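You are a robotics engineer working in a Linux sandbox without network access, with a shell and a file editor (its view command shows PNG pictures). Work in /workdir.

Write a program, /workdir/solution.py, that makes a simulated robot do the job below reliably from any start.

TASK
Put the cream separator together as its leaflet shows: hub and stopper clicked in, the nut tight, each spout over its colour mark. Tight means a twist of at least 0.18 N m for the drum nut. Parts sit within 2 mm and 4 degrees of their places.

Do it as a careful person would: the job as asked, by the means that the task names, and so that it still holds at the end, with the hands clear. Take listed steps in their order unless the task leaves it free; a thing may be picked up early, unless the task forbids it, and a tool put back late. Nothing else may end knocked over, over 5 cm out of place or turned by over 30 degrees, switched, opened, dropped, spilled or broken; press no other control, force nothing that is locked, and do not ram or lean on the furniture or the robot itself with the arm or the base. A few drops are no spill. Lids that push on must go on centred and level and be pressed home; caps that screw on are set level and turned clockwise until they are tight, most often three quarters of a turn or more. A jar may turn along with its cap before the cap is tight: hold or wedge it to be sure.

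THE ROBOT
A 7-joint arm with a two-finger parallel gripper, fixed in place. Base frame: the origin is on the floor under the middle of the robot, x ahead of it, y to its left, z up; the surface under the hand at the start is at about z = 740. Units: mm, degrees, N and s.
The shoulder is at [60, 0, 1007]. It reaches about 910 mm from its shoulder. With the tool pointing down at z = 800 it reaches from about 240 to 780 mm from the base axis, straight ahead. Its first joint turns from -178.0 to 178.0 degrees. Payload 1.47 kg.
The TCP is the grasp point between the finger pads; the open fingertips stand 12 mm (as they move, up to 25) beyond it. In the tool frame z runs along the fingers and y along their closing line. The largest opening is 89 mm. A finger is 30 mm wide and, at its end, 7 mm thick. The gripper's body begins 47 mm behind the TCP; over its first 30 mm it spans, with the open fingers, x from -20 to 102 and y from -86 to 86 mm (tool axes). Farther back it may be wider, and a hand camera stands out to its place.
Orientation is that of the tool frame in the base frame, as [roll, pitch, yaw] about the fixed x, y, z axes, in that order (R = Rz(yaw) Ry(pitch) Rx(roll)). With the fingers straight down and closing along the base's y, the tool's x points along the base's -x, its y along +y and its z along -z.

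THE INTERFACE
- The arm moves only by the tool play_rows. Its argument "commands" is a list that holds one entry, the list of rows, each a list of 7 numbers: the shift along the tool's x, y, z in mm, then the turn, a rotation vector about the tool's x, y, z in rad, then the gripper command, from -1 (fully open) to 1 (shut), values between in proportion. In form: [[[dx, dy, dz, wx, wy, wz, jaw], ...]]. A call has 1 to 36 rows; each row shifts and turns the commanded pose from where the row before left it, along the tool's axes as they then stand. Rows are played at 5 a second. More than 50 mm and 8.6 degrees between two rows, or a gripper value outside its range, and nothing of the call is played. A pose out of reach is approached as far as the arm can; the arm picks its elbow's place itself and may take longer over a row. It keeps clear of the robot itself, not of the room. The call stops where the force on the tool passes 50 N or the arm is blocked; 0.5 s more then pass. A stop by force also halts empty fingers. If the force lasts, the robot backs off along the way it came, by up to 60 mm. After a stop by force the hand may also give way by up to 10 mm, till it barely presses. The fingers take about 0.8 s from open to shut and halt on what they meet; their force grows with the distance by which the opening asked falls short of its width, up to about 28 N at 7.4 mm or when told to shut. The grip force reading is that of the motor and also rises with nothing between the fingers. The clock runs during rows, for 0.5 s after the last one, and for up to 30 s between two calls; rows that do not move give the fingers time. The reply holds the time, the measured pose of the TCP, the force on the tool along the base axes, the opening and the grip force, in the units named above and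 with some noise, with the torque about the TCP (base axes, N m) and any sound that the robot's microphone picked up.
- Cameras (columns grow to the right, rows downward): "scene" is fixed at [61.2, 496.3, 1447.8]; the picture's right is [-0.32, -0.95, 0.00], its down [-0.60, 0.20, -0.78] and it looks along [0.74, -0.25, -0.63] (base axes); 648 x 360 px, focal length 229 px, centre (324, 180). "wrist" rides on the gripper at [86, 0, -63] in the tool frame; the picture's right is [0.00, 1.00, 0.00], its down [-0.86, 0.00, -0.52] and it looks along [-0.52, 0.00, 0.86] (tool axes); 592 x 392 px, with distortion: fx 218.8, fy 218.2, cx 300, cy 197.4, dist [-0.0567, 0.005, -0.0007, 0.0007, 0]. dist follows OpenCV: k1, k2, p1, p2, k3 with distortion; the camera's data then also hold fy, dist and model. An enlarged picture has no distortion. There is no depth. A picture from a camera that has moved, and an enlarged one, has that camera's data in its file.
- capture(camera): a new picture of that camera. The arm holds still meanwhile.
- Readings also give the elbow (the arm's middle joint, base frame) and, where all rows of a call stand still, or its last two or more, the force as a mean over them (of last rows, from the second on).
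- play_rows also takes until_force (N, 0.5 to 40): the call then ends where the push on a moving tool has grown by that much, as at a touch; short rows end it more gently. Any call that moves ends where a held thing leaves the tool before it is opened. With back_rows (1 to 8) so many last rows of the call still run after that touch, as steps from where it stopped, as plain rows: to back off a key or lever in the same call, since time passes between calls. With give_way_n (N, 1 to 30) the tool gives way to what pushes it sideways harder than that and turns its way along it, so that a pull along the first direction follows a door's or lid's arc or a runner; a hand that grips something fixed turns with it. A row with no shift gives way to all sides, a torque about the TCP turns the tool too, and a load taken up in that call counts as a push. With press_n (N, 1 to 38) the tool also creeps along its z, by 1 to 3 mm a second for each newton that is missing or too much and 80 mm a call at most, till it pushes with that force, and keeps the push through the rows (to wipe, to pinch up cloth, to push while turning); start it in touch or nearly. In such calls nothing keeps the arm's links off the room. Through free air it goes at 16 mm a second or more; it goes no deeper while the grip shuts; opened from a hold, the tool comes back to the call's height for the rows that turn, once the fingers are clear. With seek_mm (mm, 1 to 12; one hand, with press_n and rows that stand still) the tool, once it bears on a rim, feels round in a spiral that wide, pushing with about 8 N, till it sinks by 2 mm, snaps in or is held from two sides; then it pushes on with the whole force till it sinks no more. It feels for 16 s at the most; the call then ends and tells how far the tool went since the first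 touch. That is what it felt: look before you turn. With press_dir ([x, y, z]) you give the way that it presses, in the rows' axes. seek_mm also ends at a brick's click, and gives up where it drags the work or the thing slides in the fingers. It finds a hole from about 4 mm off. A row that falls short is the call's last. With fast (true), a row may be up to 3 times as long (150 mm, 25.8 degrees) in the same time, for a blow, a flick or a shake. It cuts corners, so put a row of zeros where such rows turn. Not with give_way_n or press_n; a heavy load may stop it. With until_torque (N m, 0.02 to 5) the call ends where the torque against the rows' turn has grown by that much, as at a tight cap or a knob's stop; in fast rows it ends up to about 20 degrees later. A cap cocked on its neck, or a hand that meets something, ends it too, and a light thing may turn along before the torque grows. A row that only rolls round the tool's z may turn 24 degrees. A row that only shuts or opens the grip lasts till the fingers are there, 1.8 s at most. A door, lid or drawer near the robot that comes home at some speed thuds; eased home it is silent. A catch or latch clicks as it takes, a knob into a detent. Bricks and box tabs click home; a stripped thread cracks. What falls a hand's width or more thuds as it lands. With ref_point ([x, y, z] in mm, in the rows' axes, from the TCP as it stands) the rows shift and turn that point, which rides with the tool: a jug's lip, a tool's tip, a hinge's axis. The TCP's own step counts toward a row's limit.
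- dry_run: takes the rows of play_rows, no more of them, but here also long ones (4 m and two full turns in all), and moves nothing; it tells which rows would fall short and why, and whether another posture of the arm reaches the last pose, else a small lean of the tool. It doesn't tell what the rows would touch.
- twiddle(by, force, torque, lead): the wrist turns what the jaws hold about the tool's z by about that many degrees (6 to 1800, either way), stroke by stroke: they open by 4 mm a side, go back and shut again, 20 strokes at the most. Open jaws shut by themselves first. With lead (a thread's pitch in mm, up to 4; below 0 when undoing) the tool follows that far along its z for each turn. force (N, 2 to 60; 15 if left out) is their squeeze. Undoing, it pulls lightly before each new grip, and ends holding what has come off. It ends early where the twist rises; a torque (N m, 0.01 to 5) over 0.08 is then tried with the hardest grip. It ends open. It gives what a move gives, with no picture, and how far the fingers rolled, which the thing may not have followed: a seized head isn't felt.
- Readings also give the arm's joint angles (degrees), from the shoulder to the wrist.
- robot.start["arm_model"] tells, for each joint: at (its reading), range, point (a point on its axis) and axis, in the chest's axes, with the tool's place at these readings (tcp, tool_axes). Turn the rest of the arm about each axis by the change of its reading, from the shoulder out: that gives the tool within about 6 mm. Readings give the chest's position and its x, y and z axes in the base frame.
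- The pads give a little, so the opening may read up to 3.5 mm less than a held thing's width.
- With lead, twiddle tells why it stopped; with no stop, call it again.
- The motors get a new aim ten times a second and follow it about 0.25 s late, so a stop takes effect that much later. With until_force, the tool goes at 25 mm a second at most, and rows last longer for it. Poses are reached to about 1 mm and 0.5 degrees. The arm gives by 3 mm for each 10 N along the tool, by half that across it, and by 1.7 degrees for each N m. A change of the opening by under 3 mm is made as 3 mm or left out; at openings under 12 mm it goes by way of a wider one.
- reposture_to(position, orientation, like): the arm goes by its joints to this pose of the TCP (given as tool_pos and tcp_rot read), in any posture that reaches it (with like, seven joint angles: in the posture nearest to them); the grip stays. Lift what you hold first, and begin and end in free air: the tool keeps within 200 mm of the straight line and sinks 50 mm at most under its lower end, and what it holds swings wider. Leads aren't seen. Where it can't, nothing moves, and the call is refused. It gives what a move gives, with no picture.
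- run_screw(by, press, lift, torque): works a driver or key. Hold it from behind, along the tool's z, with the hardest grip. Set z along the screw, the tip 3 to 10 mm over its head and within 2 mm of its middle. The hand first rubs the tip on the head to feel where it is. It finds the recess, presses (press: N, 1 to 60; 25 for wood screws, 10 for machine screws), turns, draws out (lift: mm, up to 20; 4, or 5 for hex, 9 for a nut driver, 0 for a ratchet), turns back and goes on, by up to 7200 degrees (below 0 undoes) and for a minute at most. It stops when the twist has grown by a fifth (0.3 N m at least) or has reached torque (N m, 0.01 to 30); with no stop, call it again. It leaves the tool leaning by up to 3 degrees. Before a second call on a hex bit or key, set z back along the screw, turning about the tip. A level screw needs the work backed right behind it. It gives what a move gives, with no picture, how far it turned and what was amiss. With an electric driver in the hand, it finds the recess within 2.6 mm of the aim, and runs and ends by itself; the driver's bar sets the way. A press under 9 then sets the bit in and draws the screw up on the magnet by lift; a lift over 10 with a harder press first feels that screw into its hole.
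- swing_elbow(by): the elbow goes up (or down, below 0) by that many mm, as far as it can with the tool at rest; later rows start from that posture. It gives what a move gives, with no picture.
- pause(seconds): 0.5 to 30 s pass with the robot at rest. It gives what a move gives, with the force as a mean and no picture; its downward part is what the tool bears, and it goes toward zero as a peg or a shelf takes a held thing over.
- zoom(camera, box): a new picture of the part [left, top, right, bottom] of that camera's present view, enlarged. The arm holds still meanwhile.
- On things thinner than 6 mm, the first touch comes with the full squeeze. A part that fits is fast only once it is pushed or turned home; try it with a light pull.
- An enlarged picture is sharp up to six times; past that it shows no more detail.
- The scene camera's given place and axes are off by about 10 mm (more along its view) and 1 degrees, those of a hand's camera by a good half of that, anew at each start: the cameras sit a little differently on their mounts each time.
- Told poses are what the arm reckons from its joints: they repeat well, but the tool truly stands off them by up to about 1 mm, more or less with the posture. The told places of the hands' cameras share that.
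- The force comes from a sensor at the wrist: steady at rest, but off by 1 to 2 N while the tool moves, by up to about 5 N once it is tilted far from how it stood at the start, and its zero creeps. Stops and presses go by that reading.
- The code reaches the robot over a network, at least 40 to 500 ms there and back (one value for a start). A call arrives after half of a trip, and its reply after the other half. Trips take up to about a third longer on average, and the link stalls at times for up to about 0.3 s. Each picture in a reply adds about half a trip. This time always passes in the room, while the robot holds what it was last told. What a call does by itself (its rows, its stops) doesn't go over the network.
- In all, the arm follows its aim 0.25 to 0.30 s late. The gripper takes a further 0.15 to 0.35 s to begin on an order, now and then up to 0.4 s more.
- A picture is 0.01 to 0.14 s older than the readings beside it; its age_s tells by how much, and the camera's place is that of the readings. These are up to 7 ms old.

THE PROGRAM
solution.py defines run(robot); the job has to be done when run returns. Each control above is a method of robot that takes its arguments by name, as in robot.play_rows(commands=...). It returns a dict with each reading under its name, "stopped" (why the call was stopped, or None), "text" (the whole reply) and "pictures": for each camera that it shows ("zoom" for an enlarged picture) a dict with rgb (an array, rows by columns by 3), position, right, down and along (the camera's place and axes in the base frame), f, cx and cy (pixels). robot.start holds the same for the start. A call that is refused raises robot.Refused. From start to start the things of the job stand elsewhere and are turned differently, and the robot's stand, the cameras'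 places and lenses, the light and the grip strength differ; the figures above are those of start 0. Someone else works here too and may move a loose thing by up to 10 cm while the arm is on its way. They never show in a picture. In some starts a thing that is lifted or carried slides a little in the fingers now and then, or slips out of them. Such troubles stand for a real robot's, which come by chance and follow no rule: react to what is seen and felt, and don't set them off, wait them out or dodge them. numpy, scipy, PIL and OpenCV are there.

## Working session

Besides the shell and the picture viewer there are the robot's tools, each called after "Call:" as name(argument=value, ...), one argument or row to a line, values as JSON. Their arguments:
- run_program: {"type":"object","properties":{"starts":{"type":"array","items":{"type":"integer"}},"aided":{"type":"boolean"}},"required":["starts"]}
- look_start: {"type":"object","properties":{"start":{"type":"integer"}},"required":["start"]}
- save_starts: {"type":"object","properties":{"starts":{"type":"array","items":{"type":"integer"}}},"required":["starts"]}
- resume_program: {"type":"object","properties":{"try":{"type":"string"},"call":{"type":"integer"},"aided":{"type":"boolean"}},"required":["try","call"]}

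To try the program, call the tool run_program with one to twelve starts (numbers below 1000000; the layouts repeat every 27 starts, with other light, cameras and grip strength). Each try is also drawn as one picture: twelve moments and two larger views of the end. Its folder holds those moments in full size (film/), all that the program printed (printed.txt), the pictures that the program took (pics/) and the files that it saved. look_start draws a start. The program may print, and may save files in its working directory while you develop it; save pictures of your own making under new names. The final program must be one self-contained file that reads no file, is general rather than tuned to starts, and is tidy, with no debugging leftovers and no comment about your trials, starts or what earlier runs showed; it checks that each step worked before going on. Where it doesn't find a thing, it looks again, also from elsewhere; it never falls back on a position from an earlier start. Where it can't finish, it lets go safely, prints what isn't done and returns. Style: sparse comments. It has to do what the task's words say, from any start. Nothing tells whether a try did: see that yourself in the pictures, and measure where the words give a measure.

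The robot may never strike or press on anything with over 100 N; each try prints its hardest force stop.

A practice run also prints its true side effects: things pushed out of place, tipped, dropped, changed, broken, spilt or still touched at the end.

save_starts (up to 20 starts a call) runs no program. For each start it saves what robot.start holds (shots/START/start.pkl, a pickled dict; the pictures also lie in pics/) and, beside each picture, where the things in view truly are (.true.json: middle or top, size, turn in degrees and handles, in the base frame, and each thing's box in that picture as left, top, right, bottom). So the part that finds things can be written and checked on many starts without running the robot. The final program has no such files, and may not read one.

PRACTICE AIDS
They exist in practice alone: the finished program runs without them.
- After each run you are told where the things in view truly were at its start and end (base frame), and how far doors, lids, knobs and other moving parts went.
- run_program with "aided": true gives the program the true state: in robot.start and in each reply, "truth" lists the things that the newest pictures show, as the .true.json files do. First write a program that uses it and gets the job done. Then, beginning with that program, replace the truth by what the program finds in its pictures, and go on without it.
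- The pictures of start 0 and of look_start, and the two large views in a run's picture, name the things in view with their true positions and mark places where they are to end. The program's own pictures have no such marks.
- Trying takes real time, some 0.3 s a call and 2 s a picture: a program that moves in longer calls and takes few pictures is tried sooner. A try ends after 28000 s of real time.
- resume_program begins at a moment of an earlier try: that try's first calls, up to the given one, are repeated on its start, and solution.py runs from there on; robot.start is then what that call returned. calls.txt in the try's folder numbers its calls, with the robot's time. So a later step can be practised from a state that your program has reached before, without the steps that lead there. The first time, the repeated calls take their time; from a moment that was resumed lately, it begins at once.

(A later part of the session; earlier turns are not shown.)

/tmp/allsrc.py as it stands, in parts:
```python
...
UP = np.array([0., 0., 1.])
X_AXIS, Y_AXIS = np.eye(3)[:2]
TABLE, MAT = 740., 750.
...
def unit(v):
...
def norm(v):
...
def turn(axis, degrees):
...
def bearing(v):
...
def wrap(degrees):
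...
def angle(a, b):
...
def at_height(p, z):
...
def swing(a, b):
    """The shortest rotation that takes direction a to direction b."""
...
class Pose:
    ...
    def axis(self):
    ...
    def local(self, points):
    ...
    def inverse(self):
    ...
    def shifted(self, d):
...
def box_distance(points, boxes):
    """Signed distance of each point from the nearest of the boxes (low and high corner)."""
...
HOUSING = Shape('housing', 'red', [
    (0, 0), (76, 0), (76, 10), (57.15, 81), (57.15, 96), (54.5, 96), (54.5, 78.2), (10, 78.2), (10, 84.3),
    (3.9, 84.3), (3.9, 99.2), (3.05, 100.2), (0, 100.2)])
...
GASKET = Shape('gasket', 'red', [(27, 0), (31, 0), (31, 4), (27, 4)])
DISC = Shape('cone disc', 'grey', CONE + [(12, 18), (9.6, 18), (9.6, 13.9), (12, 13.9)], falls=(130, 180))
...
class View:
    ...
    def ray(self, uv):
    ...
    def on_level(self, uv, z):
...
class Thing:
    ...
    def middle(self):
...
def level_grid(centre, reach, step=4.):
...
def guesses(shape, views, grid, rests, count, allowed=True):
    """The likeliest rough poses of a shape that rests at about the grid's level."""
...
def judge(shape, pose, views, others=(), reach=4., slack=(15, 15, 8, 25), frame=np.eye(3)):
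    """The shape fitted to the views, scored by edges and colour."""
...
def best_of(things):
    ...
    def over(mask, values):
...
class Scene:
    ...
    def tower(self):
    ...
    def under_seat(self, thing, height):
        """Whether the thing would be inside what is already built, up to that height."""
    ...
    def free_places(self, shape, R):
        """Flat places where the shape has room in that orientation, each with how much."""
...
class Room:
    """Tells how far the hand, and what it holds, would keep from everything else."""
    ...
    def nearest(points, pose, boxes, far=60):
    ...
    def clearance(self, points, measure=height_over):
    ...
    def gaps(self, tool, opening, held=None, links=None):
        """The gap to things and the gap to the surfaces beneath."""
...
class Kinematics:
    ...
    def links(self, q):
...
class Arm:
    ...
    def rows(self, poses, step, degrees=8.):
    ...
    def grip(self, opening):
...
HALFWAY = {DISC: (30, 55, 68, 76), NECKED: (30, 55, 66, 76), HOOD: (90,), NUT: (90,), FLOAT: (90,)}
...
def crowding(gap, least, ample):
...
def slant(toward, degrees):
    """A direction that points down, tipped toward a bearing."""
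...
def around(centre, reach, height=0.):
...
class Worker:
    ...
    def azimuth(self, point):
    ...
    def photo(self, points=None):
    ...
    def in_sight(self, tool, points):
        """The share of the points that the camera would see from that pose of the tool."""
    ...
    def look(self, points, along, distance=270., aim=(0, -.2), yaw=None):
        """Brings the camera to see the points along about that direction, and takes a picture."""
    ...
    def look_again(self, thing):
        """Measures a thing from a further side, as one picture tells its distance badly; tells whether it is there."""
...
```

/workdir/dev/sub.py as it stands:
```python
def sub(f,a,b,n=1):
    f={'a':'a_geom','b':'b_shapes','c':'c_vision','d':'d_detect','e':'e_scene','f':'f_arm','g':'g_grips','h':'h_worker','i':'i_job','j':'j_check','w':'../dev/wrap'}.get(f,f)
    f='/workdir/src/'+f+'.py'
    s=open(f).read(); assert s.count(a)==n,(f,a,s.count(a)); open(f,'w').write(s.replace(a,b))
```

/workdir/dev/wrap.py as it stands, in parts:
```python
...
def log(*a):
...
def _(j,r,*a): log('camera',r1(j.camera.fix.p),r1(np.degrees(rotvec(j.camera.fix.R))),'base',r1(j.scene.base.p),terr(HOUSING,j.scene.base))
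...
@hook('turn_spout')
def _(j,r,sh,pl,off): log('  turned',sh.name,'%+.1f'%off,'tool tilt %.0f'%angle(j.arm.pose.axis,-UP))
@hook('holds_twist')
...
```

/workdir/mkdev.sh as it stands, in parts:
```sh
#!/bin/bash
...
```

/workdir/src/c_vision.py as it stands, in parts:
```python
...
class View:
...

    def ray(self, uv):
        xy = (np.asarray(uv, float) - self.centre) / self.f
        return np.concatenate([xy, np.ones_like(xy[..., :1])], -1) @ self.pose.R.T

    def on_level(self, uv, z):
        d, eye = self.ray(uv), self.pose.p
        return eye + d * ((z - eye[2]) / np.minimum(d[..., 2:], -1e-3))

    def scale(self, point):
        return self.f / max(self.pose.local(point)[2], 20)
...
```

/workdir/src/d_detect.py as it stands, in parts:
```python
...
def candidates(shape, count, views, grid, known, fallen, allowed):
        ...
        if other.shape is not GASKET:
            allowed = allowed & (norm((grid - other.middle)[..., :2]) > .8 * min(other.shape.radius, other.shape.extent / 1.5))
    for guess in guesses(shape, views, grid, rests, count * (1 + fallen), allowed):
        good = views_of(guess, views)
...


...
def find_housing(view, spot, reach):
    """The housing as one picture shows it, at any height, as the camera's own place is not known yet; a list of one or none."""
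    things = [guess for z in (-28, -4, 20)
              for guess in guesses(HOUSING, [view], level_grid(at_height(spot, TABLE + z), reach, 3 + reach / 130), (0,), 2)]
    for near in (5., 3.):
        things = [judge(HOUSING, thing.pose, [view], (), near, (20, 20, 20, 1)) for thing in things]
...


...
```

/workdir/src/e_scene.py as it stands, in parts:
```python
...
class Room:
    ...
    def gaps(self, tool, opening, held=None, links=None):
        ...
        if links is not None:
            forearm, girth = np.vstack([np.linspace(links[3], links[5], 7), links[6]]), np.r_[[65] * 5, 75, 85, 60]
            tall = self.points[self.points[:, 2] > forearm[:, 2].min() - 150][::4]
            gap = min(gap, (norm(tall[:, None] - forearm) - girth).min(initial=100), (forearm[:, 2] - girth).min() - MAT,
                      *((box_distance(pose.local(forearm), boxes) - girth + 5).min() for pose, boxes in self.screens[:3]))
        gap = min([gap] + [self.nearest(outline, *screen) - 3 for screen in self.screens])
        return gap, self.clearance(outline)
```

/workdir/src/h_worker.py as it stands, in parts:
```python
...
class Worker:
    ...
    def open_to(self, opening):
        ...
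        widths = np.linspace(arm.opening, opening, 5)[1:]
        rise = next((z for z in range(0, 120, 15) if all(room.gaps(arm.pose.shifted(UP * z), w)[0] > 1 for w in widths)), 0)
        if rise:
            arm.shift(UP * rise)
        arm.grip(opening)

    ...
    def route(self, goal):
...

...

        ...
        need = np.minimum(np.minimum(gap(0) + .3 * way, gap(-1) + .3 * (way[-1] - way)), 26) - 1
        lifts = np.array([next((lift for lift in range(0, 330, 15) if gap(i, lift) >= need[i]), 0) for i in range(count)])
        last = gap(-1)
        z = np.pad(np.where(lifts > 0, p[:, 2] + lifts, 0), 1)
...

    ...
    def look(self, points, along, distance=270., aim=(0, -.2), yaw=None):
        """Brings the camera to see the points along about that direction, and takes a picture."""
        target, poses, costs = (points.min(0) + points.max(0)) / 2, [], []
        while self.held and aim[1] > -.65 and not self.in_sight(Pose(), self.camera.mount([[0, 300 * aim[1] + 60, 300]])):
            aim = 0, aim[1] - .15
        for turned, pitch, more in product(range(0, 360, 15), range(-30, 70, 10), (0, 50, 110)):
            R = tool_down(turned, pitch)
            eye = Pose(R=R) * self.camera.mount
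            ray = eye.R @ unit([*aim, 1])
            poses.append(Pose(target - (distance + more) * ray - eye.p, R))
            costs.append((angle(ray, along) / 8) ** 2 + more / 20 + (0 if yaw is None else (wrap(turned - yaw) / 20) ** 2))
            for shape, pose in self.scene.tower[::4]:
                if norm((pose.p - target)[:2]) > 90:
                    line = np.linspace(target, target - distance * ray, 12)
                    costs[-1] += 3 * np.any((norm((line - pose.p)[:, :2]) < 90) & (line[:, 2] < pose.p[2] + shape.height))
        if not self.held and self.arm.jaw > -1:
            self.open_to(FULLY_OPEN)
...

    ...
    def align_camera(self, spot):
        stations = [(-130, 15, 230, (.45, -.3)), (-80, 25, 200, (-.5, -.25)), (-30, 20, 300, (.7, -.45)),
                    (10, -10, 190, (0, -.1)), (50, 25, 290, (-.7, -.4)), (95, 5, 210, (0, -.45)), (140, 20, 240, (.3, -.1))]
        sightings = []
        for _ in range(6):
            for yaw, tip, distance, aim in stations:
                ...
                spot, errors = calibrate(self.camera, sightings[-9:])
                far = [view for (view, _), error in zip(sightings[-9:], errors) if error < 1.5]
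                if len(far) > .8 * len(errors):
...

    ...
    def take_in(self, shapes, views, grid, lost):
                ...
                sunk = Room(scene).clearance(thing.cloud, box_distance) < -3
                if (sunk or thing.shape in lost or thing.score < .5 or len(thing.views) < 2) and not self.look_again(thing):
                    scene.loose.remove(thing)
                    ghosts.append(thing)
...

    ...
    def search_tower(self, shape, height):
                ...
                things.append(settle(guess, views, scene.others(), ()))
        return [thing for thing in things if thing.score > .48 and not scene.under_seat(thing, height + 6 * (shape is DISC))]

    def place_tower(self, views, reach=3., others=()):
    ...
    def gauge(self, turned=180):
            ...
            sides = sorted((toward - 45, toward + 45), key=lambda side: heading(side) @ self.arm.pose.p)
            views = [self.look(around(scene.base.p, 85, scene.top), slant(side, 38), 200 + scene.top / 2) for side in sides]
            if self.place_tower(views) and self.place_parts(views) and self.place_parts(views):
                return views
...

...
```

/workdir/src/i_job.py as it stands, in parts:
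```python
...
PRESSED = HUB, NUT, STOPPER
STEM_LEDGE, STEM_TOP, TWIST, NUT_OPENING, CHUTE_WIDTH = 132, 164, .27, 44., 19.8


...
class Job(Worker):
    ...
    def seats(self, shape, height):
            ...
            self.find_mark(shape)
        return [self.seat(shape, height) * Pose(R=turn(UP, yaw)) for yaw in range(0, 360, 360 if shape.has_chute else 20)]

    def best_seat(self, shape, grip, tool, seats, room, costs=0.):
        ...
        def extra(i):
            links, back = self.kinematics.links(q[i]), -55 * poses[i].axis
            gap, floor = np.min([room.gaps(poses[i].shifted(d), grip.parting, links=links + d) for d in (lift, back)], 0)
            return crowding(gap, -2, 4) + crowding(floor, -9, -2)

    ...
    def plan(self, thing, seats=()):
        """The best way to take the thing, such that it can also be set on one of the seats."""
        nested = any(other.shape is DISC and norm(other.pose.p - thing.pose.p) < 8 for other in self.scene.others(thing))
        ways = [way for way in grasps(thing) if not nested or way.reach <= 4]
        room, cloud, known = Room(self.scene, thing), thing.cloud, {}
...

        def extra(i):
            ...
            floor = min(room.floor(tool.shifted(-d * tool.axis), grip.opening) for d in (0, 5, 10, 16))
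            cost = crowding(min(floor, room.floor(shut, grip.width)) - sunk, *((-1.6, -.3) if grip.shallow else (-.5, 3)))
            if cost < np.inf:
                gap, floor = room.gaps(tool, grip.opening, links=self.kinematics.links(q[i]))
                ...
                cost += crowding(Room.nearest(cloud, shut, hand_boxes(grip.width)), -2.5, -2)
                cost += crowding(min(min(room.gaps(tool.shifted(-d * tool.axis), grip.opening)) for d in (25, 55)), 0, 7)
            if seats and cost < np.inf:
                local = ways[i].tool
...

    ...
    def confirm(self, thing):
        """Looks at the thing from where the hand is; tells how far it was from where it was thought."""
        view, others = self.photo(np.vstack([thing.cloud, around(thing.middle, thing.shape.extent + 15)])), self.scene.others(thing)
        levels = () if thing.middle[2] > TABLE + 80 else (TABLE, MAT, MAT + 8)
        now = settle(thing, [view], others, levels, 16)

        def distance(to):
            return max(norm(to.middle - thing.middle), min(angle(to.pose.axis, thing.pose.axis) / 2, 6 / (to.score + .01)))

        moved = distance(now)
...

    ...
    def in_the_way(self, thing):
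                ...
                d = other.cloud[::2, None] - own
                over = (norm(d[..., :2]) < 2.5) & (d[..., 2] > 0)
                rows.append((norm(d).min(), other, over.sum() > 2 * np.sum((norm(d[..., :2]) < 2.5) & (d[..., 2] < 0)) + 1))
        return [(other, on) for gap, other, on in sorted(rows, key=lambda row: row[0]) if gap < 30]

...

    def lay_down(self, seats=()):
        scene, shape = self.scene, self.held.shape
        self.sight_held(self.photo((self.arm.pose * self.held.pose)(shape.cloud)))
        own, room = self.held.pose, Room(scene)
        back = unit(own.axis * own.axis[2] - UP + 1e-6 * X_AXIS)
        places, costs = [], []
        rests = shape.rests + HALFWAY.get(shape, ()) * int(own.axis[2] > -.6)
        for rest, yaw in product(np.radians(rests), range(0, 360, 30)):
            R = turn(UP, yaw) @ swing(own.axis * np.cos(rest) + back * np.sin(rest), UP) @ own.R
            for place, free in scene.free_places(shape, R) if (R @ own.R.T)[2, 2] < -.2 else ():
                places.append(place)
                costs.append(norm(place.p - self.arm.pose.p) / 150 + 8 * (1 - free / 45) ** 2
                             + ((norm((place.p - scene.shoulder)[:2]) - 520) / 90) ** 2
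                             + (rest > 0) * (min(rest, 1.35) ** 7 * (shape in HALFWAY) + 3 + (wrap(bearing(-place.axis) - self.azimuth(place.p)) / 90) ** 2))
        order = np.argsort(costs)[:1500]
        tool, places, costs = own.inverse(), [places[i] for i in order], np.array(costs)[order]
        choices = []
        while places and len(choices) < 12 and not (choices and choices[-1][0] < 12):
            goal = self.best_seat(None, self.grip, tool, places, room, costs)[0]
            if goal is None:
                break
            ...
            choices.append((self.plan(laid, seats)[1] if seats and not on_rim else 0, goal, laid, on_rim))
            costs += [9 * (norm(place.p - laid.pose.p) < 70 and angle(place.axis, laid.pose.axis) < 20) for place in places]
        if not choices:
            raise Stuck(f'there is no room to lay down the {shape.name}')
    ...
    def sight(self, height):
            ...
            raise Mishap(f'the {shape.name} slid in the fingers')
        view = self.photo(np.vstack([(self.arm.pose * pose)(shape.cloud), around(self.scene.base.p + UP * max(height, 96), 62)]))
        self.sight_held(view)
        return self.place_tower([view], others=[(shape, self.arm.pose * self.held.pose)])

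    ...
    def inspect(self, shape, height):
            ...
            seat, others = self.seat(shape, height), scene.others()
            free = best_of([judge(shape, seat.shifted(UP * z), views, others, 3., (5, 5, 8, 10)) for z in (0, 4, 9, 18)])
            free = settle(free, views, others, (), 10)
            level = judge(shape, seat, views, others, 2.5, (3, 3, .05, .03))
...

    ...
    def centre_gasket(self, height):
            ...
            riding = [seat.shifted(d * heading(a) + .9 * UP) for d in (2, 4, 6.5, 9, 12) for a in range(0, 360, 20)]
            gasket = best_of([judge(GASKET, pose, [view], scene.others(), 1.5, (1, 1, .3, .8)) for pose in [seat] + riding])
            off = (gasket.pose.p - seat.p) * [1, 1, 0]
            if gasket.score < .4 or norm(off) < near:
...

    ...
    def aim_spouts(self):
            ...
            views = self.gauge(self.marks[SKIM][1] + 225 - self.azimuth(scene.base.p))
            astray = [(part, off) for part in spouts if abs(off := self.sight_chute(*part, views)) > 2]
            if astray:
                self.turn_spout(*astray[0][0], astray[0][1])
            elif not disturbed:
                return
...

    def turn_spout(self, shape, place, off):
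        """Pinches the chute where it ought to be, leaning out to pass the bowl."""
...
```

```bash
cd /workdir && cp -r src /tmp/src_before_tidy && cat > /tmp/e.py <<'E'
from sub import sub
sub('c','''    def on_level(self, uv, z):
        d, eye = self.ray(uv), self.pose.p
        return eye + d * ((z - eye[2]) / np.minimum(d[..., 2:], -1e-3))

''','')
sub('c','''    def ray(self, uv):
        xy = (np.asarray(uv, float) - self.centre) / self.f
        return np.concatenate([xy, np.ones_like(xy[..., :1])], -1) @ self.pose.R.T

''','')
sub('d','''            allowed = allowed & (norm((grid - other.middle)[..., :2]) > .8 * min(other.shape.radius, other.shape.extent / 1.5))
''','''            taken = .8 * min(other.shape.radius, other.shape.extent / 1.5)
            allowed = allowed & (norm((grid - other.middle)[..., :2]) > taken)
''')
sub('d','''    """The housing as one picture shows it, at any height, as the camera's own place is not known yet; a list of one or none."""
    things = [guess for z in (-28, -4, 20)
              for guess in guesses(HOUSING, [view], level_grid(at_height(spot, TABLE + z), reach, 3 + reach / 130), (0,), 2)]
''','''    """A list of one housing or none; at any height, since the camera's true place is not known yet."""
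    grids = [level_grid(at_height(spot, TABLE + z), reach, 3 + reach / 130) for z in (-28, -4, 20)]
    things = [guess for grid in grids for guess in guesses(HOUSING, [view], grid, (0,), 2)]
''')
sub('e','''            forearm, girth = np.vstack([np.linspace(links[3], links[5], 7), links[6]]), np.r_[[65] * 5, 75, 85, 60]
            tall = self.points[self.points[:, 2] > forearm[:, 2].min() - 150][::4]
            gap = min(gap, (norm(tall[:, None] - forearm) - girth).min(initial=100), (forearm[:, 2] - girth).min() - MAT,
                      *((box_distance(pose.local(forearm), boxes) - girth + 5).min() for pose, boxes in self.screens[:3]))
        gap = min([gap] + [self.nearest(outline, *screen) - 3 for screen in self.screens])
        return gap, self.clearance(outline)''','''            gap = min(gap, self.forearm_gap(links))
        gap = min([gap] + [self.nearest(outline, *screen) - 3 for screen in self.screens])
        return gap, self.clearance(outline)

    def forearm_gap(self, links):
        spine, girth = np.vstack([np.linspace(links[3], links[5], 7), links[6]]), np.r_[[65] * 5, 75, 85, 60]
        tall = self.points[self.points[:, 2] > spine[:, 2].min() - 150][::4]
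        return min((norm(tall[:, None] - spine) - girth).min(initial=100), (spine[:, 2] - girth).min() - MAT,
                   *((box_distance(pose.local(spine), boxes) - girth + 5).min() for pose, boxes in self.screens[:3]))''')
sub('h','''        rise = next((z for z in range(0, 120, 15) if all(room.gaps(arm.pose.shifted(UP * z), w)[0] > 1 for w in widths)), 0)
''','''        rise = next((z for z in range(0, 120, 15)
                     if all(room.gaps(arm.pose.shifted(UP * z), width)[0] > 1 for width in widths)), 0)
''')
sub('h','''        lifts = np.array([next((lift for lift in range(0, 330, 15) if gap(i, lift) >= need[i]), 0) for i in range(count)])
''','''        lifts = np.array([next((z for z in range(0, 330, 15) if gap(i, z) >= need[i]), 0) for i in range(count)])
''')
sub('h','''        target, poses, costs = (points.min(0) + points.max(0)) / 2, [], []
        while self.held and aim[1] > -.65 and not self.in_sight(Pose(), self.camera.mount([[0, 300 * aim[1] + 60, 300]])):
''','''        target, mount, poses, costs = (points.min(0) + points.max(0)) / 2, self.camera.mount, [], []
        while self.held and aim[1] > -.65 and not self.in_sight(Pose(), mount([[0, 300 * aim[1] + 60, 300]])):
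''')
sub('h','''            eye = Pose(R=R) * self.camera.mount
''','''            eye = Pose(R=R) * mount
''')
sub('h','''            costs.append((angle(ray, along) / 8) ** 2 + more / 20 + (0 if yaw is None else (wrap(turned - yaw) / 20) ** 2))
            for shape, pose in self.scene.tower[::4]:
                if norm((pose.p - target)[:2]) > 90:
                    line = np.linspace(target, target - distance * ray, 12)
                    costs[-1] += 3 * np.any((norm((line - pose.p)[:, :2]) < 90) & (line[:, 2] < pose.p[2] + shape.height))
''','''            cost = (angle(ray, along) / 8) ** 2 + more / 20 + (0 if yaw is None else (wrap(turned - yaw) / 20) ** 2)
            for shape, pose in self.scene.tower[::4]:
                if norm((pose.p - target)[:2]) > 90:
                    line = np.linspace(target, target - distance * ray, 12) - pose.p
                    cost += 3 * np.any((norm(line[:, :2]) < 90) & (line[:, 2] < shape.height))
            costs.append(cost)
''')
sub('h','''                    (10, -10, 190, (0, -.1)), (50, 25, 290, (-.7, -.4)), (95, 5, 210, (0, -.45)), (140, 20, 240, (.3, -.1))]
''','''                    (10, -10, 190, (0, -.1)), (50, 25, 290, (-.7, -.4)), (95, 5, 210, (0, -.45)),
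                    (140, 20, 240, (.3, -.1))]
''')
sub('h','''if error < 1.5]''','''if error < 2.2]''')
sub('h','''                if (sunk or thing.shape in lost or thing.score < .5 or len(thing.views) < 2) and not self.look_again(thing):
''','''                doubtful = sunk or thing.shape in lost or thing.score < .5 or len(thing.views) < 2
                if doubtful and not self.look_again(thing):
''')
sub('h','''        return [thing for thing in things if thing.score > .48 and not scene.under_seat(thing, height + 6 * (shape is DISC))]
''','''        lowest = height + 6 * (shape is DISC)
        return [thing for thing in things if thing.score > .48 and not scene.under_seat(thing, lowest)]
''')
sub('h','''            views = [self.look(around(scene.base.p, 85, scene.top), slant(side, 38), 200 + scene.top / 2) for side in sides]
''','''            points = around(scene.base.p, 85, scene.top)
            views = [self.look(points, slant(side, 38), 200 + scene.top / 2) for side in sides]
''')
sub('i','''        return [self.seat(shape, height) * Pose(R=turn(UP, yaw)) for yaw in range(0, 360, 360 if shape.has_chute else 20)]
''','''            return [self.seat(shape, height)]
        return [self.seat(shape, height) * Pose(R=turn(UP, yaw)) for yaw in range(0, 360, 20)]
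''')
sub('i','''            links, back = self.kinematics.links(q[i]), -55 * poses[i].axis
            gap, floor = np.min([room.gaps(poses[i].shifted(d), grip.parting, links=links + d) for d in (lift, back)], 0)
''','''            links, shifts = self.kinematics.links(q[i]), (lift, -55 * poses[i].axis)
            gap, floor = np.min([room.gaps(poses[i].shifted(d), grip.parting, links=links + d) for d in shifts], 0)
''')
sub('i','''        nested = any(other.shape is DISC and norm(other.pose.p - thing.pose.p) < 8 for other in self.scene.others(thing))
''','''        nested = any(shape is DISC and norm(pose.p - thing.pose.p) < 8 for shape, pose in self.scene.others(thing))
''')
sub('i','''            cost = crowding(min(floor, room.floor(shut, grip.width)) - sunk, *((-1.6, -.3) if grip.shallow else (-.5, 3)))
''','''            floor = min(floor, room.floor(shut, grip.width)) - sunk
            cost = crowding(floor, -1.6, -.3) if grip.shallow else crowding(floor, -.5, 3)
''')
sub('i','''                cost += crowding(min(min(room.gaps(tool.shifted(-d * tool.axis), grip.opening)) for d in (25, 55)), 0, 7)
''','''                approach = [room.gaps(tool.shifted(-d * tool.axis), grip.opening) for d in (25, 55)]
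                cost += crowding(np.min(approach), 0, 7)
''')
sub('i','''        view, others = self.photo(np.vstack([thing.cloud, around(thing.middle, thing.shape.extent + 15)])), self.scene.others(thing)
        levels = () if thing.middle[2] > TABLE + 80 else (TABLE, MAT, MAT + 8)
''','''        view = self.photo(np.vstack([thing.cloud, around(thing.middle, thing.shape.extent + 15)]))
        others = self.scene.others(thing)
        levels = () if thing.middle[2] > TABLE + 80 else (TABLE, MAT, MAT + 8)
''')
sub('i','''            return max(norm(to.middle - thing.middle), min(angle(to.pose.axis, thing.pose.axis) / 2, 6 / (to.score + .01)))
''','''            turned = min(angle(to.pose.axis, thing.pose.axis) / 2, 6 / (to.score + .01))
            return max(norm(to.middle - thing.middle), turned)
''')
sub('i','''                over = (norm(d[..., :2]) < 2.5) & (d[..., 2] > 0)
                rows.append((norm(d).min(), other, over.sum() > 2 * np.sum((norm(d[..., :2]) < 2.5) & (d[..., 2] < 0)) + 1))
''','''                rise = d[norm(d[..., :2]) < 2.5][:, 2]
                rows.append((norm(d).min(), other, np.sum(rise > 0) > 2 * np.sum(rise < 0) + 1))
''')
sub('i','''        scene, shape = self.scene, self.held.shape
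        self.sight_held(self.photo((self.arm.pose * self.held.pose)(shape.cloud)))
        own, room = self.held.pose, Room(scene)
        back = unit(own.axis * own.axis[2] - UP + 1e-6 * X_AXIS)
        places, costs = [], []
        rests = shape.rests + HALFWAY.get(shape, ()) * int(own.axis[2] > -.6)
        for rest, yaw in product(np.radians(rests), range(0, 360, 30)):
            R = turn(UP, yaw) @ swing(own.axis * np.cos(rest) + back * np.sin(rest), UP) @ own.R
            for place, free in scene.free_places(shape, R) if (R @ own.R.T)[2, 2] < -.2 else ():
                places.append(place)
                costs.append(norm(place.p - self.arm.pose.p) / 150 + 8 * (1 - free / 45) ** 2
                             + ((norm((place.p - scene.shoulder)[:2]) - 520) / 90) ** 2
                             + (rest > 0) * (min(rest, 1.35) ** 7 * (shape in HALFWAY) + 3 + (wrap(bearing(-place.axis) - self.azimuth(place.p)) / 90) ** 2))
        order = np.argsort(costs)[:1500]
        tool, places, costs = own.inverse(), [places[i] for i in order], np.array(costs)[order]
        choices = []
        while places and len(choices) < 12 and not (choices and choices[-1][0] < 12):
            goal = self.best_seat(None, self.grip, tool, places, room, costs)[0]
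''','''        scene, shape = self.scene, self.held.shape
        self.sight_held(self.photo((self.arm.pose * self.held.pose)(shape.cloud)))
        own, room, choices = self.held.pose, Room(scene), []
        places, costs = self.resting_places()
        while places and len(choices) < 12 and not (choices and choices[-1][0] < 12):
            goal = self.best_seat(None, self.grip, own.inverse(), places, room, costs)[0]
''')
sub('i','''    def lay_down(self, seats=()):
''','''    def resting_places(self):
        """The poses in which the held part could be left on the table, and their costs."""
        scene, (shape, own), places, costs = self.scene, self.held, [], []
        back = unit(own.axis * own.axis[2] - UP + 1e-6 * X_AXIS)
        rests = shape.rests + HALFWAY.get(shape, ()) * int(own.axis[2] > -.6)
        for rest, yaw in product(np.radians(rests), range(0, 360, 30)):
            R = turn(UP, yaw) @ swing(own.axis * np.cos(rest) + back * np.sin(rest), UP) @ own.R
            for place, free in scene.free_places(shape, R) if (R @ own.R.T)[2, 2] < -.2 else ():
                cost = norm(place.p - self.arm.pose.p) / 150 + 8 * (1 - free / 45) ** 2
                cost += ((norm((place.p - scene.shoulder)[:2]) - 520) / 90) ** 2
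                if rest:
                    cost += 3 + min(rest, 1.35) ** 7 * (shape in HALFWAY)
                    cost += (wrap(bearing(-place.axis) - self.azimuth(place.p)) / 90) ** 2
                places.append(place)
                costs.append(cost)
        order = np.argsort(costs)[:1500]
        return [places[i] for i in order], np.array(costs)[order]

    def lay_down(self, seats=()):
''')
sub('i','''            costs += [9 * (norm(place.p - laid.pose.p) < 70 and angle(place.axis, laid.pose.axis) < 20) for place in places]
''','''            costs += [9 * (norm(at.p - laid.pose.p) < 70 and angle(at.axis, laid.pose.axis) < 20) for at in places]
''')
sub('i','''        view = self.photo(np.vstack([(self.arm.pose * pose)(shape.cloud), around(self.scene.base.p + UP * max(height, 96), 62)]))
''','''        rim = around(self.scene.base.p + UP * max(height, HOUSING_RIM), 62)
        view = self.photo(np.vstack([(self.arm.pose * pose)(shape.cloud), rim]))
''')
sub('i','''STEM_LEDGE, STEM_TOP, TWIST, NUT_OPENING, CHUTE_WIDTH = 132, 164, .27, 44., 19.8
''','''HOUSING_RIM, STEM_LEDGE, STEM_TOP = 96, 132, 164
TWIST, NUT_OPENING, CHUTE_WIDTH = .27, 44., 19.8
''')
sub('i','''            free = best_of([judge(shape, seat.shifted(UP * z), views, others, 3., (5, 5, 8, 10)) for z in (0, 4, 9, 18)])
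''','''            raised = [seat.shifted(UP * z) for z in (0, 4, 9, 18)]
            free = best_of([judge(shape, pose, views, others, 3., (5, 5, 8, 10)) for pose in raised])
''')
sub('i','''            gasket = best_of([judge(GASKET, pose, [view], scene.others(), 1.5, (1, 1, .3, .8)) for pose in [seat] + riding])
''','''            others = scene.others()
            gasket = best_of([judge(GASKET, pose, [view], others, 1.5, (1, 1, .3, .8)) for pose in [seat] + riding])
''')
sub('i','''            astray = [(part, off) for part in spouts if abs(off := self.sight_chute(*part, views)) > 2]
            if astray:
                self.turn_spout(*astray[0][0], astray[0][1])
''','''            astray = [(place, off) for shape, place in spouts if abs(off := self.sight_chute(shape, place, views)) > 2]
            if astray:
                self.turn_spout(*astray[0])
''')
sub('i','def turn_spout(self, shape, place, off):','def turn_spout(self, place, off):')
sub('w',"def _(j,r,sh,pl,off): log('  turned',sh.name,","def _(j,r,pl,off): log('  turned',pl.p[2],")
E
./py /tmp/e.py; grep -n "\.ray(" src/*.py dev/wrap.py; for f in src/*.py; do awk -v f=$f 'length>120{print f":"NR": "$0}' $f; done; python3 /tmp/unused.py; sed -n 45,62p src/i_job.py; ./mkdev.sh
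```

```text
unused def run
                        self.marks[shape] = scene.base.p, found
        raise Stuck(f'the mark for the {wanted.name} was not found')

    def seat(self, shape, height):
        """Where a part belongs: in the ring beneath it, and as near the housing's axis as that allows."""
        ring = self.scene.ring[1].p
        p = self.scene.base.p + at_height(ring * (.6 if shape.radius > 50 else 1), height)
        return Pose(p, turn(UP, self.marks[shape][1]) if shape.has_chute else np.eye(3))

    def seats(self, shape, height):
        if shape.has_chute:
            self.find_mark(shape)
            return [self.seat(shape, height)]
        return [self.seat(shape, height) * Pose(R=turn(UP, yaw)) for yaw in range(0, 360, 20)]

    def best_seat(self, shape, grip, tool, seats, room, costs=0.):
        """The tool's pose for setting down a part held that way, and its cost."""
        poses = [seat * stance(shape, tool) * tool for seat in seats]
```

Call:
run_program(
  starts=[34,27,33,35,38,40,45,44],
  aided=true,
)

```text
start 34: the program ran to its end; ended at 2595 s after 1020 calls; force stops 0; side effects: none; picture: runs/065_start34/film.png
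truly, at the start (base frame, mm): separator housing middle [313.0, 419.0, 790.0], turned -44.0 degrees; rubber gasket middle [93.0, 532.0, 760.0], turned -48.0 degrees; cone disc middle [-38.0, 692.0, 759.0], turned 78.0 degrees; cone disc middle [108.0, 662.0, 767.0], turned -48.0 degrees; cone disc middle [166.0, 599.0, 767.0], turned -48.0 degrees; cone disc middle [224.0, 535.0, 767.0], turned -48.0 degrees; cone disc middle [58.0, 487.0, 758.0], turned -5.0 degrees; long necked disc middle [34.0, 595.0, 770.0], turned -48.0 degrees; drum hood middle [239.0, 682.0, 777.0], turned -48.0 degrees; skim milk spout middle [392.0, 235.0, 771.0], turned -44.0 degrees; cream spout middle [539.0, 80.0, 771.0], turned -134.0 degrees; float chamber middle [190.0, 792.0, 766.0], turned 123.0 degrees; hollow float middle [715.0, 282.0, 756.0], turned -124.0 degrees; milk bowl middle [603.0, 399.0, 782.0], turned -54.0 degrees; drum hub middle [308.0, 645.0, 770.0], turned 168.0 degrees; drum nut middle [138.0, 394.0, 751.0], turned 55.0 degrees
truly, at the end (base frame, mm): separator housing middle [313.0, 419.0, 790.0], turned -44.0 degrees; skim milk spout middle [287.0, 418.0, 851.0], turned -89.0 degrees; cream spout middle [315.0, 393.0, 887.0], turned 1.0 degrees; float chamber middle [314.0, 420.0, 918.0], turned 84.0 degrees; milk bowl middle [314.0, 419.0, 961.0], turned -38.0 degrees; milk stopper middle [314.0, 419.0, 973.0], turned -40.0 degrees
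The cream separator is put together.

start 27: the program ran to its end; ended at 1774 s after 638 calls; force stops 0; side effects: none; picture: runs/065_start27/film.png
truly, at the start (base frame, mm): separator housing middle [500.0, 22.0, 790.0], turned -88.0 degrees; rubber gasket middle [394.0, 253.0, 760.0], turned -86.0 degrees; cone disc middle [483.0, 431.0, 767.0], turned -86.0 degrees; cone disc middle [488.0, 345.0, 767.0], turned -86.0 degrees; cone disc middle [494.0, 259.0, 767.0], turned -86.0 degrees; cone disc middle [499.0, 174.0, 767.0], turned -86.0 degrees; cone disc middle [383.0, 424.0, 767.0], turned -86.0 degrees; long necked disc middle [321.0, 350.0, 758.0], turned 26.0 degrees; drum hood middle [576.0, 300.0, 777.0], turned -124.0 degrees; skim milk spout middle [419.0, -196.0, 771.0], turned 50.0 degrees; cream spout middle [396.0, -358.0, 771.0], turned -8.0 degrees; float chamber middle [632.0, 439.0, 765.0], turned 68.0 degrees; hollow float middle [541.0, -434.0, 758.0], turned -53.0 degrees; milk bowl middle [567.0, -232.0, 783.0], turned -88.0 degrees; drum hub middle [649.0, 159.0, 765.0], turned 137.0 degrees; drum nut middle [378.0, 155.0, 756.0], turned 79.0 degrees
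truly, at the end (base frame, mm): separator housing middle [500.0, 22.0, 790.0], turned -88.0 degrees; skim milk spout middle [479.0, 41.0, 851.0], turned -134.0 degrees; cream spout middle [481.0, 1.0, 887.0], turned -43.0 degrees; float chamber middle [500.0, 21.0, 918.0], turned -13.0 degrees; milk bowl middle [501.0, 21.0, 961.0], turned -68.0 degrees; milk stopper middle [501.0, 21.0, 973.0], turned -90.0 degrees
The cream separator is put together.

start 33: the program ran to its end; ended at 1647 s after 678 calls; force stops 0; side effects: none; picture: runs/065_start33/film.png
truly, at the start (base frame, mm): separator housing middle [590.0, 65.0, 790.0], turned -90.0 degrees; rubber gasket middle [487.0, 313.0, 760.0], turned -86.0 degrees; cone disc middle [608.0, 548.0, 755.0], turned -24.0 degrees; cone disc middle [581.0, 406.0, 767.0], turned -86.0 degrees; cone disc middle [638.0, 338.0, 759.0], turned -180.0 degrees; cone disc middle [561.0, 214.0, 759.0], turned -89.0 degrees; cone disc middle [436.0, 479.0, 759.0], turned -81.0 degrees; long necked disc middle [481.0, 399.0, 770.0], turned -86.0 degrees; drum hood middle [780.0, 335.0, 773.0], turned 160.0 degrees; skim milk spout middle [538.0, -135.0, 771.0], turned 53.0 degrees; cream spout middle [523.0, -297.0, 771.0], turned -5.0 degrees; float chamber middle [757.0, 489.0, 764.0], turned 45.0 degrees; hollow float middle [681.0, -320.0, 758.0], turned -172.0 degrees; milk bowl middle [747.0, -166.0, 783.0], turned 87.0 degrees; drum hub middle [699.0, 250.0, 770.0], turned 33.0 degrees; drum nut middle [467.0, 198.0, 756.0], turned 42.0 degrees
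truly, at the end (base frame, mm): separator housing middle [590.0, 65.0, 790.0], turned -90.0 degrees; skim milk spout middle [570.0, 83.0, 851.0], turned -135.0 degrees; cream spout middle [572.0, 45.0, 887.0], turned -44.0 degrees; float chamber middle [591.0, 64.0, 918.0], turned -57.0 degrees; milk bowl middle [591.0, 64.0, 961.0], turned 106.0 degrees; milk stopper middle [591.0, 64.0, 973.0], turned -53.0 degrees
The cream separator is put together.

start 35: the program ran to its end; ended at 1968 s after 715 calls; force stops 0; side effects: none; picture: runs/065_start35/film.png
truly, at the start (base frame, mm): separator housing middle [442.0, 322.0, 790.0], turned -45.0 degrees; rubber gasket middle [208.0, 419.0, 760.0], turned -40.0 degrees; cone disc middle [187.0, 365.0, 758.0], turned -169.0 degrees; cone disc middle [31.0, 512.0, 756.0], turned -33.0 degrees; cone disc middle [237.0, 569.0, 759.0], turned -54.0 degrees; cone disc middle [338.0, 441.0, 767.0], turned -40.0 degrees; cone disc middle [92.0, 587.0, 759.0], turned 2.0 degrees; long necked disc middle [105.0, 454.0, 762.0], turned 115.0 degrees; drum hood middle [365.0, 652.0, 775.0], turned -168.0 degrees; skim milk spout middle [543.0, 151.0, 771.0], turned 92.0 degrees; cream spout middle [633.0, 15.0, 771.0], turned 34.0 degrees; float chamber middle [250.0, 753.0, 762.0], turned -153.0 degrees; hollow float middle [802.0, 41.0, 754.0], turned -169.0 degrees; milk bowl middle [714.0, 280.0, 783.0], turned -140.0 degrees; drum hub middle [477.0, 560.0, 764.0], turned 18.0 degrees; drum nut middle [300.0, 340.0, 756.0], turned 31.0 degrees
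truly, at the end (base frame, mm): separator housing middle [442.0, 322.0, 790.0], turned -45.0 degrees; skim milk spout middle [413.0, 323.0, 851.0], turned -89.0 degrees; cream spout middle [442.0, 295.0, 887.0], turned 0.0 degrees; float chamber middle [442.0, 323.0, 918.0], turned 147.0 degrees; milk bowl middle [441.0, 322.0, 961.0], turned -120.0 degrees; milk stopper middle [441.0, 322.0, 973.0], turned 141.0 degrees
The cream separator is put together.

start 38: the program ran to its end; ended at 1780 s after 731 calls; force stops 1, the hardest at 50 N; side effects: none; picture: runs/065_start38/film.png
truly, at the start (base frame, mm): separator housing middle [458.0, 61.0, 790.0], turned -92.0 degrees; rubber gasket middle [384.0, 297.0, 760.0], turned -90.0 degrees; cone disc middle [383.0, 298.0, 767.0], turned -124.0 degrees; cone disc middle [571.0, 323.0, 759.0], turned 2.0 degrees; cone disc middle [526.0, 392.0, 759.0], turned 6.0 degrees; cone disc middle [485.0, 211.0, 767.0], turned -90.0 degrees; cone disc middle [473.0, 521.0, 755.0], turned 48.0 degrees; long necked disc middle [385.0, 383.0, 770.0], turned -90.0 degrees; drum hood middle [653.0, 316.0, 777.0], turned -73.0 degrees; skim milk spout middle [431.0, -113.0, 771.0], turned -90.0 degrees; cream spout middle [422.0, -281.0, 771.0], turned -13.0 degrees; float chamber middle [669.0, 471.0, 763.0], turned -58.0 degrees; hollow float middle [661.0, -395.0, 754.0], turned -24.0 degrees; milk bowl middle [663.0, -167.0, 783.0], turned 7.0 degrees; drum hub middle [637.0, 203.0, 765.0], turned 122.0 degrees; drum nut middle [325.0, 196.0, 752.0], turned 6.0 degrees
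truly, at the end (base frame, mm): separator housing middle [458.0, 61.0, 790.0], turned -92.0 degrees; skim milk spout middle [439.0, 81.0, 851.0], turned -137.0 degrees; cream spout middle [438.0, 44.0, 887.0], turned -48.0 degrees; float chamber middle [458.0, 62.0, 918.0], turned -162.0 degrees; milk bowl middle [458.0, 62.0, 961.0], turned 25.0 degrees; milk stopper middle [458.0, 62.0, 973.0], turned -66.0 degrees
The cream separator is put together.

start 40: the program ran to its end; ended at 1872 s after 744 calls; force stops 0; side effects: none; picture: runs/065_start40/film.png
truly, at the start (base frame, mm): separator housing middle [422.0, 375.0, 790.0], turned -44.0 degrees; rubber gasket middle [168.0, 438.0, 760.0], turned -43.0 degrees; cone disc middle [68.0, 647.0, 757.0], turned -178.0 degrees; cone disc middle [291.0, 571.0, 759.0], turned -56.0 degrees; cone disc middle [211.0, 540.0, 759.0], turned 77.0 degrees; cone disc middle [299.0, 453.0, 767.0], turned -43.0 degrees; cone disc middle [13.0, 503.0, 757.0], turned -114.0 degrees; long necked disc middle [105.0, 497.0, 770.0], turned -43.0 degrees; drum hood middle [346.0, 655.0, 775.0], turned -9.0 degrees; skim milk spout middle [495.0, 156.0, 771.0], turned 98.0 degrees; cream spout middle [600.0, 31.0, 771.0], turned 40.0 degrees; float chamber middle [178.0, 741.0, 764.0], turned 104.0 degrees; hollow float middle [765.0, 139.0, 758.0], turned -148.0 degrees; milk bowl middle [621.0, 241.0, 783.0], turned -40.0 degrees; drum hub middle [371.0, 537.0, 790.0], turned -43.0 degrees; drum nut middle [226.0, 337.0, 756.0], turned -155.0 degrees
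truly, at the end (base frame, mm): separator housing middle [422.0, 375.0, 790.0], turned -44.0 degrees; skim milk spout middle [395.0, 374.0, 851.0], turned -89.0 degrees; cream spout middle [422.0, 348.0, 887.0], turned 1.0 degrees; float chamber middle [422.0, 376.0, 918.0], turned 61.0 degrees; milk bowl middle [423.0, 376.0, 961.0], turned -22.0 degrees; milk stopper middle [423.0, 376.0, 973.0], turned -29.0 degrees
The cream separator is put together.

start 45: the program ran to its end; ended at 1981 s after 775 calls; force stops 0; side effects: none; picture: runs/065_start45/film.png
truly, at the start (base frame, mm): separator housing middle [538.0, 76.0, 790.0], turned 85.0 degrees; rubber gasket middle [431.0, 296.0, 760.0], turned -90.0 degrees; cone disc middle [613.0, 319.0, 759.0], turned 96.0 degrees; cone disc middle [372.0, 370.0, 757.0], turned 108.0 degrees; cone disc middle [530.0, 338.0, 759.0], turned -141.0 degrees; cone disc middle [531.0, 210.0, 767.0], turned -90.0 degrees; cone disc middle [399.0, 515.0, 755.0], turned 73.0 degrees; long necked disc middle [480.0, 471.0, 762.0], turned -8.0 degrees; drum hood middle [698.0, 326.0, 777.0], turned -161.0 degrees; skim milk spout middle [469.0, -133.0, 771.0], turned 51.0 degrees; cream spout middle [449.0, -295.0, 771.0], turned -7.0 degrees; float chamber middle [669.0, 506.0, 763.0], turned -28.0 degrees; hollow float middle [708.0, -357.0, 758.0], turned -2.0 degrees; milk bowl middle [617.0, -166.0, 783.0], turned -87.0 degrees; drum hub middle [684.0, 173.0, 759.0], turned 178.0 degrees; drum nut middle [390.0, 176.0, 756.0], turned -152.0 degrees
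truly, at the end (base frame, mm): separator housing middle [538.0, 76.0, 790.0], turned 85.0 degrees; skim milk spout middle [556.0, 55.0, 851.0], turned 39.0 degrees; cream spout middle [559.0, 94.0, 887.0], turned 129.0 degrees; float chamber middle [538.0, 76.0, 918.0], turned -129.0 degrees; milk bowl middle [538.0, 76.0, 961.0], turned -72.0 degrees; milk stopper middle [538.0, 76.0, 973.0], turned 110.0 degrees
The cream separator is put together.

start 44: the program ran to its end; ended at 1672 s after 712 calls; force stops 0; side effects: none; picture: runs/065_start44/film.png
truly, at the start (base frame, mm): separator housing middle [484.0, 377.0, 790.0], turned -45.0 degrees; rubber gasket middle [237.0, 467.0, 760.0], turned -48.0 degrees; cone disc middle [202.0, 411.0, 755.0], turned 166.0 degrees; cone disc middle [254.0, 598.0, 767.0], turned -48.0 degrees; cone disc middle [311.0, 534.0, 767.0], turned -48.0 degrees; cone disc middle [403.0, 500.0, 759.0], turned -98.0 degrees; cone disc middle [158.0, 655.0, 759.0], turned -38.0 degrees; long necked disc middle [180.0, 532.0, 770.0], turned -48.0 degrees; drum hood middle [407.0, 623.0, 777.0], turned -26.0 degrees; skim milk spout middle [561.0, 171.0, 771.0], turned 91.0 degrees; cream spout middle [649.0, 34.0, 771.0], turned 33.0 degrees; float chamber middle [321.0, 734.0, 766.0], turned -85.0 degrees; hollow float middle [787.0, 134.0, 758.0], turned -32.0 degrees; milk bowl middle [696.0, 241.0, 783.0], turned -47.0 degrees; drum hub middle [531.0, 559.0, 764.0], turned -4.0 degrees; drum nut middle [293.0, 404.0, 756.0], turned -48.0 degrees
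truly, at the end (base frame, mm): separator housing middle [484.0, 377.0, 790.0], turned -45.0 degrees; skim milk spout middle [456.0, 378.0, 851.0], turned -91.0 degrees; cream spout middle [483.0, 348.0, 887.0], turned 0.0 degrees; float chamber middle [483.0, 376.0, 918.0], turned -124.0 degrees; milk bowl middle [483.0, 376.0, 961.0], turned -27.0 degrees; milk stopper middle [483.0, 376.0, 973.0], turned 151.0 degrees
The cream separator is put together.
```

```bash
cd /workdir && N=22 W=170 dev/sm 065_start34 065_start27 065_start33 065_start35 065_start38 065_start40 065_start45 065_start44 | grep -v "tower False"
```

```text
## 065_start34 mounted 16
[97] laid [418.8,505.2,830.1] tool tilt 19
[97] !! Trying again: the hub lay badly in the fingers.
[271] . play_rows 271 stopped in row 7: the held thing left the tool; the commanded pose is [] [73.5,653.9,855.6] F [0.1,0.2,0.0] w 17.1 
[273] !! Trying again: the cone disc slipped out of the fingers.
[280] search ['cone disc'] [('cone disc',[65.7,639.8,758.0],'0.65','err [0.7,-0.2,-1.0] tilt 0.7/0')]
[765] confirm FAILED 0.03 err [-55.0,-13.1,8.0] tilt 0.0/0 yaw -1.5
[765] !! Trying again: the skim milk spout is not where it was.
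[772] search ['skim milk spout'] [('skim milk spout',[465.3,264.1,771.0],'0.70','err [0.5,-1.0,-0.0] tilt 0.0/0 yaw -0.0')]
[1018] !! The cream separator is put together.
[1020] end,real 3700 s
## 065_start27 mounted 16
[385] laid [679.0,-16.8,831.0] tool tilt 0
[558] plan stopper None
[573] laid [536.0,-282.5,824.8] tool tilt 38
[636] !! The cream separator is put together.
[638] end,real 2324 s
## 065_start33 mounted 16
[611] lowered False [[0.3,-0.0,11.3],[-1.4,2.5,9.5],[0.9,-1.9,10.9],[2.2,0.7,11.0],[-1.9,-0.5,10.8]] F [-0.7,-0.2,-0.8] w 22.0
[676] !! The cream separator is put together.
[678] end,real 2271 s
## 065_start35 mounted 16
[152] pinched [0.1,-2.6,0.0]
[332] again False hood [389.1,798.8,761.0] 0.50 ->0.26 err [23.1,146.8,-14.0] tilt 81.5/18
[334] again False hood [711.2,469.8,793.3] 0.33 ->0.04 err [345.2,-182.2,18.3] tilt 88.9/18
[622] plan stopper None
[636] laid [576.5,95.2,833.8] tool tilt 4
[713] !! The cream separator is put together.
[715] end,real 2645 s
## 065_start38 mounted 16
[117] . play_rows 117 stopped in row 1: the force on the tool passed its limit at 50 N (the ['heard: snap'] [460.9,61.8,928.9] F [-0.2,0.2,0.0] w 0.0 
[127] plan cone disc None
[143] laid [597.4,190.8,840.4] tool tilt 33
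[171] pinched [-0.3,3.8,0.0]
[729] !! The cream separator is put together.
[731] end,real 2412 s
## 065_start40 mounted 16
[88] confirm FAILED 0.10 err [25.4,15.0,1.3] tilt 17.4/0
[88] !! Trying again: the hub is not where it was.
[95] search ['hub'] [('hub',[347.0,520.8,790.0],'0.50','err [1.0,0.8,0.0] tilt 0.0/0')]
[165] pinched [0.3,-4.0,0.0]
[175] pinched [-0.4,-1.1,0.0]
[560] . play_rows 560 stopped in row 1: the held thing left the tool; the commanded pose is [] [423.3,373.3,970.6] F [-0.6,-0.6,-0.1] w 0.0 
[562] !! Trying again: the float slipped out of the fingers.
[592] plan stopper None
[606] laid [610.6,115.9,829.1] tool tilt 36
[742] !! The cream separator is put together.
[744] end,real 2505 s
## 065_start45 mounted 16
[78] confirm FAILED 0.01 err [-19.9,88.2,-0.5] tilt 107.6/108
[78] !! Trying again: the hub is not where it was.
[85] again False hub [707.5,350.8,759.6] 0.33 ->0.10 err [5.5,263.8,-0.4] tilt 123.9/108
[87] again False hub [783.7,361.0,761.4] 0.30 ->0.15 err [81.7,274.0,1.4] tilt 104.9/108
[89] again False hub [818.4,71.4,765.1] 0.28 ->0.08 err [116.4,-15.6,5.1] tilt 93.2/108
[89] search ['hub'] []
[93] search ['hub'] []
[97] search_tower hub []
[641] confirm FAILED 0.25 err [-14.8,-3.1,-2.7] tilt 5.8/0
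[641] !! Trying again: the milk bowl is not where it was.
[648] search ['milk bowl'] [('milk bowl',[631.7,-159.6,782.1],'0.69','err [-0.3,1.4,-0.9] tilt 0.0/0')]
[685] plan stopper None
[700] laid [488.2,-276.1,835.0] tool tilt 1
[773] !! The cream separator is put together.
[775] end,real 2582 s
## 065_start44 mounted 16
[594] plan stopper None
[610] laid [568.2,114.0,830.5] tool tilt 9
[613] confirm FAILED 0.13 no truth
[613] !! Trying again: the stopper is not where it was.
[621] search ['stopper'] [('stopper',[575.1,124.1,759.9],'0.67','no truth')]
[649] lowered False [[0.3,-0.3,11.7],[0.2,1.7,11.8],[-0.5,-1.8,11.9],[1.9,-0.9,11.9],[-2.2,0.9,12.0]] F [-1.1,0.6,0.4] w 21.7
[710] !! The cream separator is put together.
[712] end,real 2409 s
```

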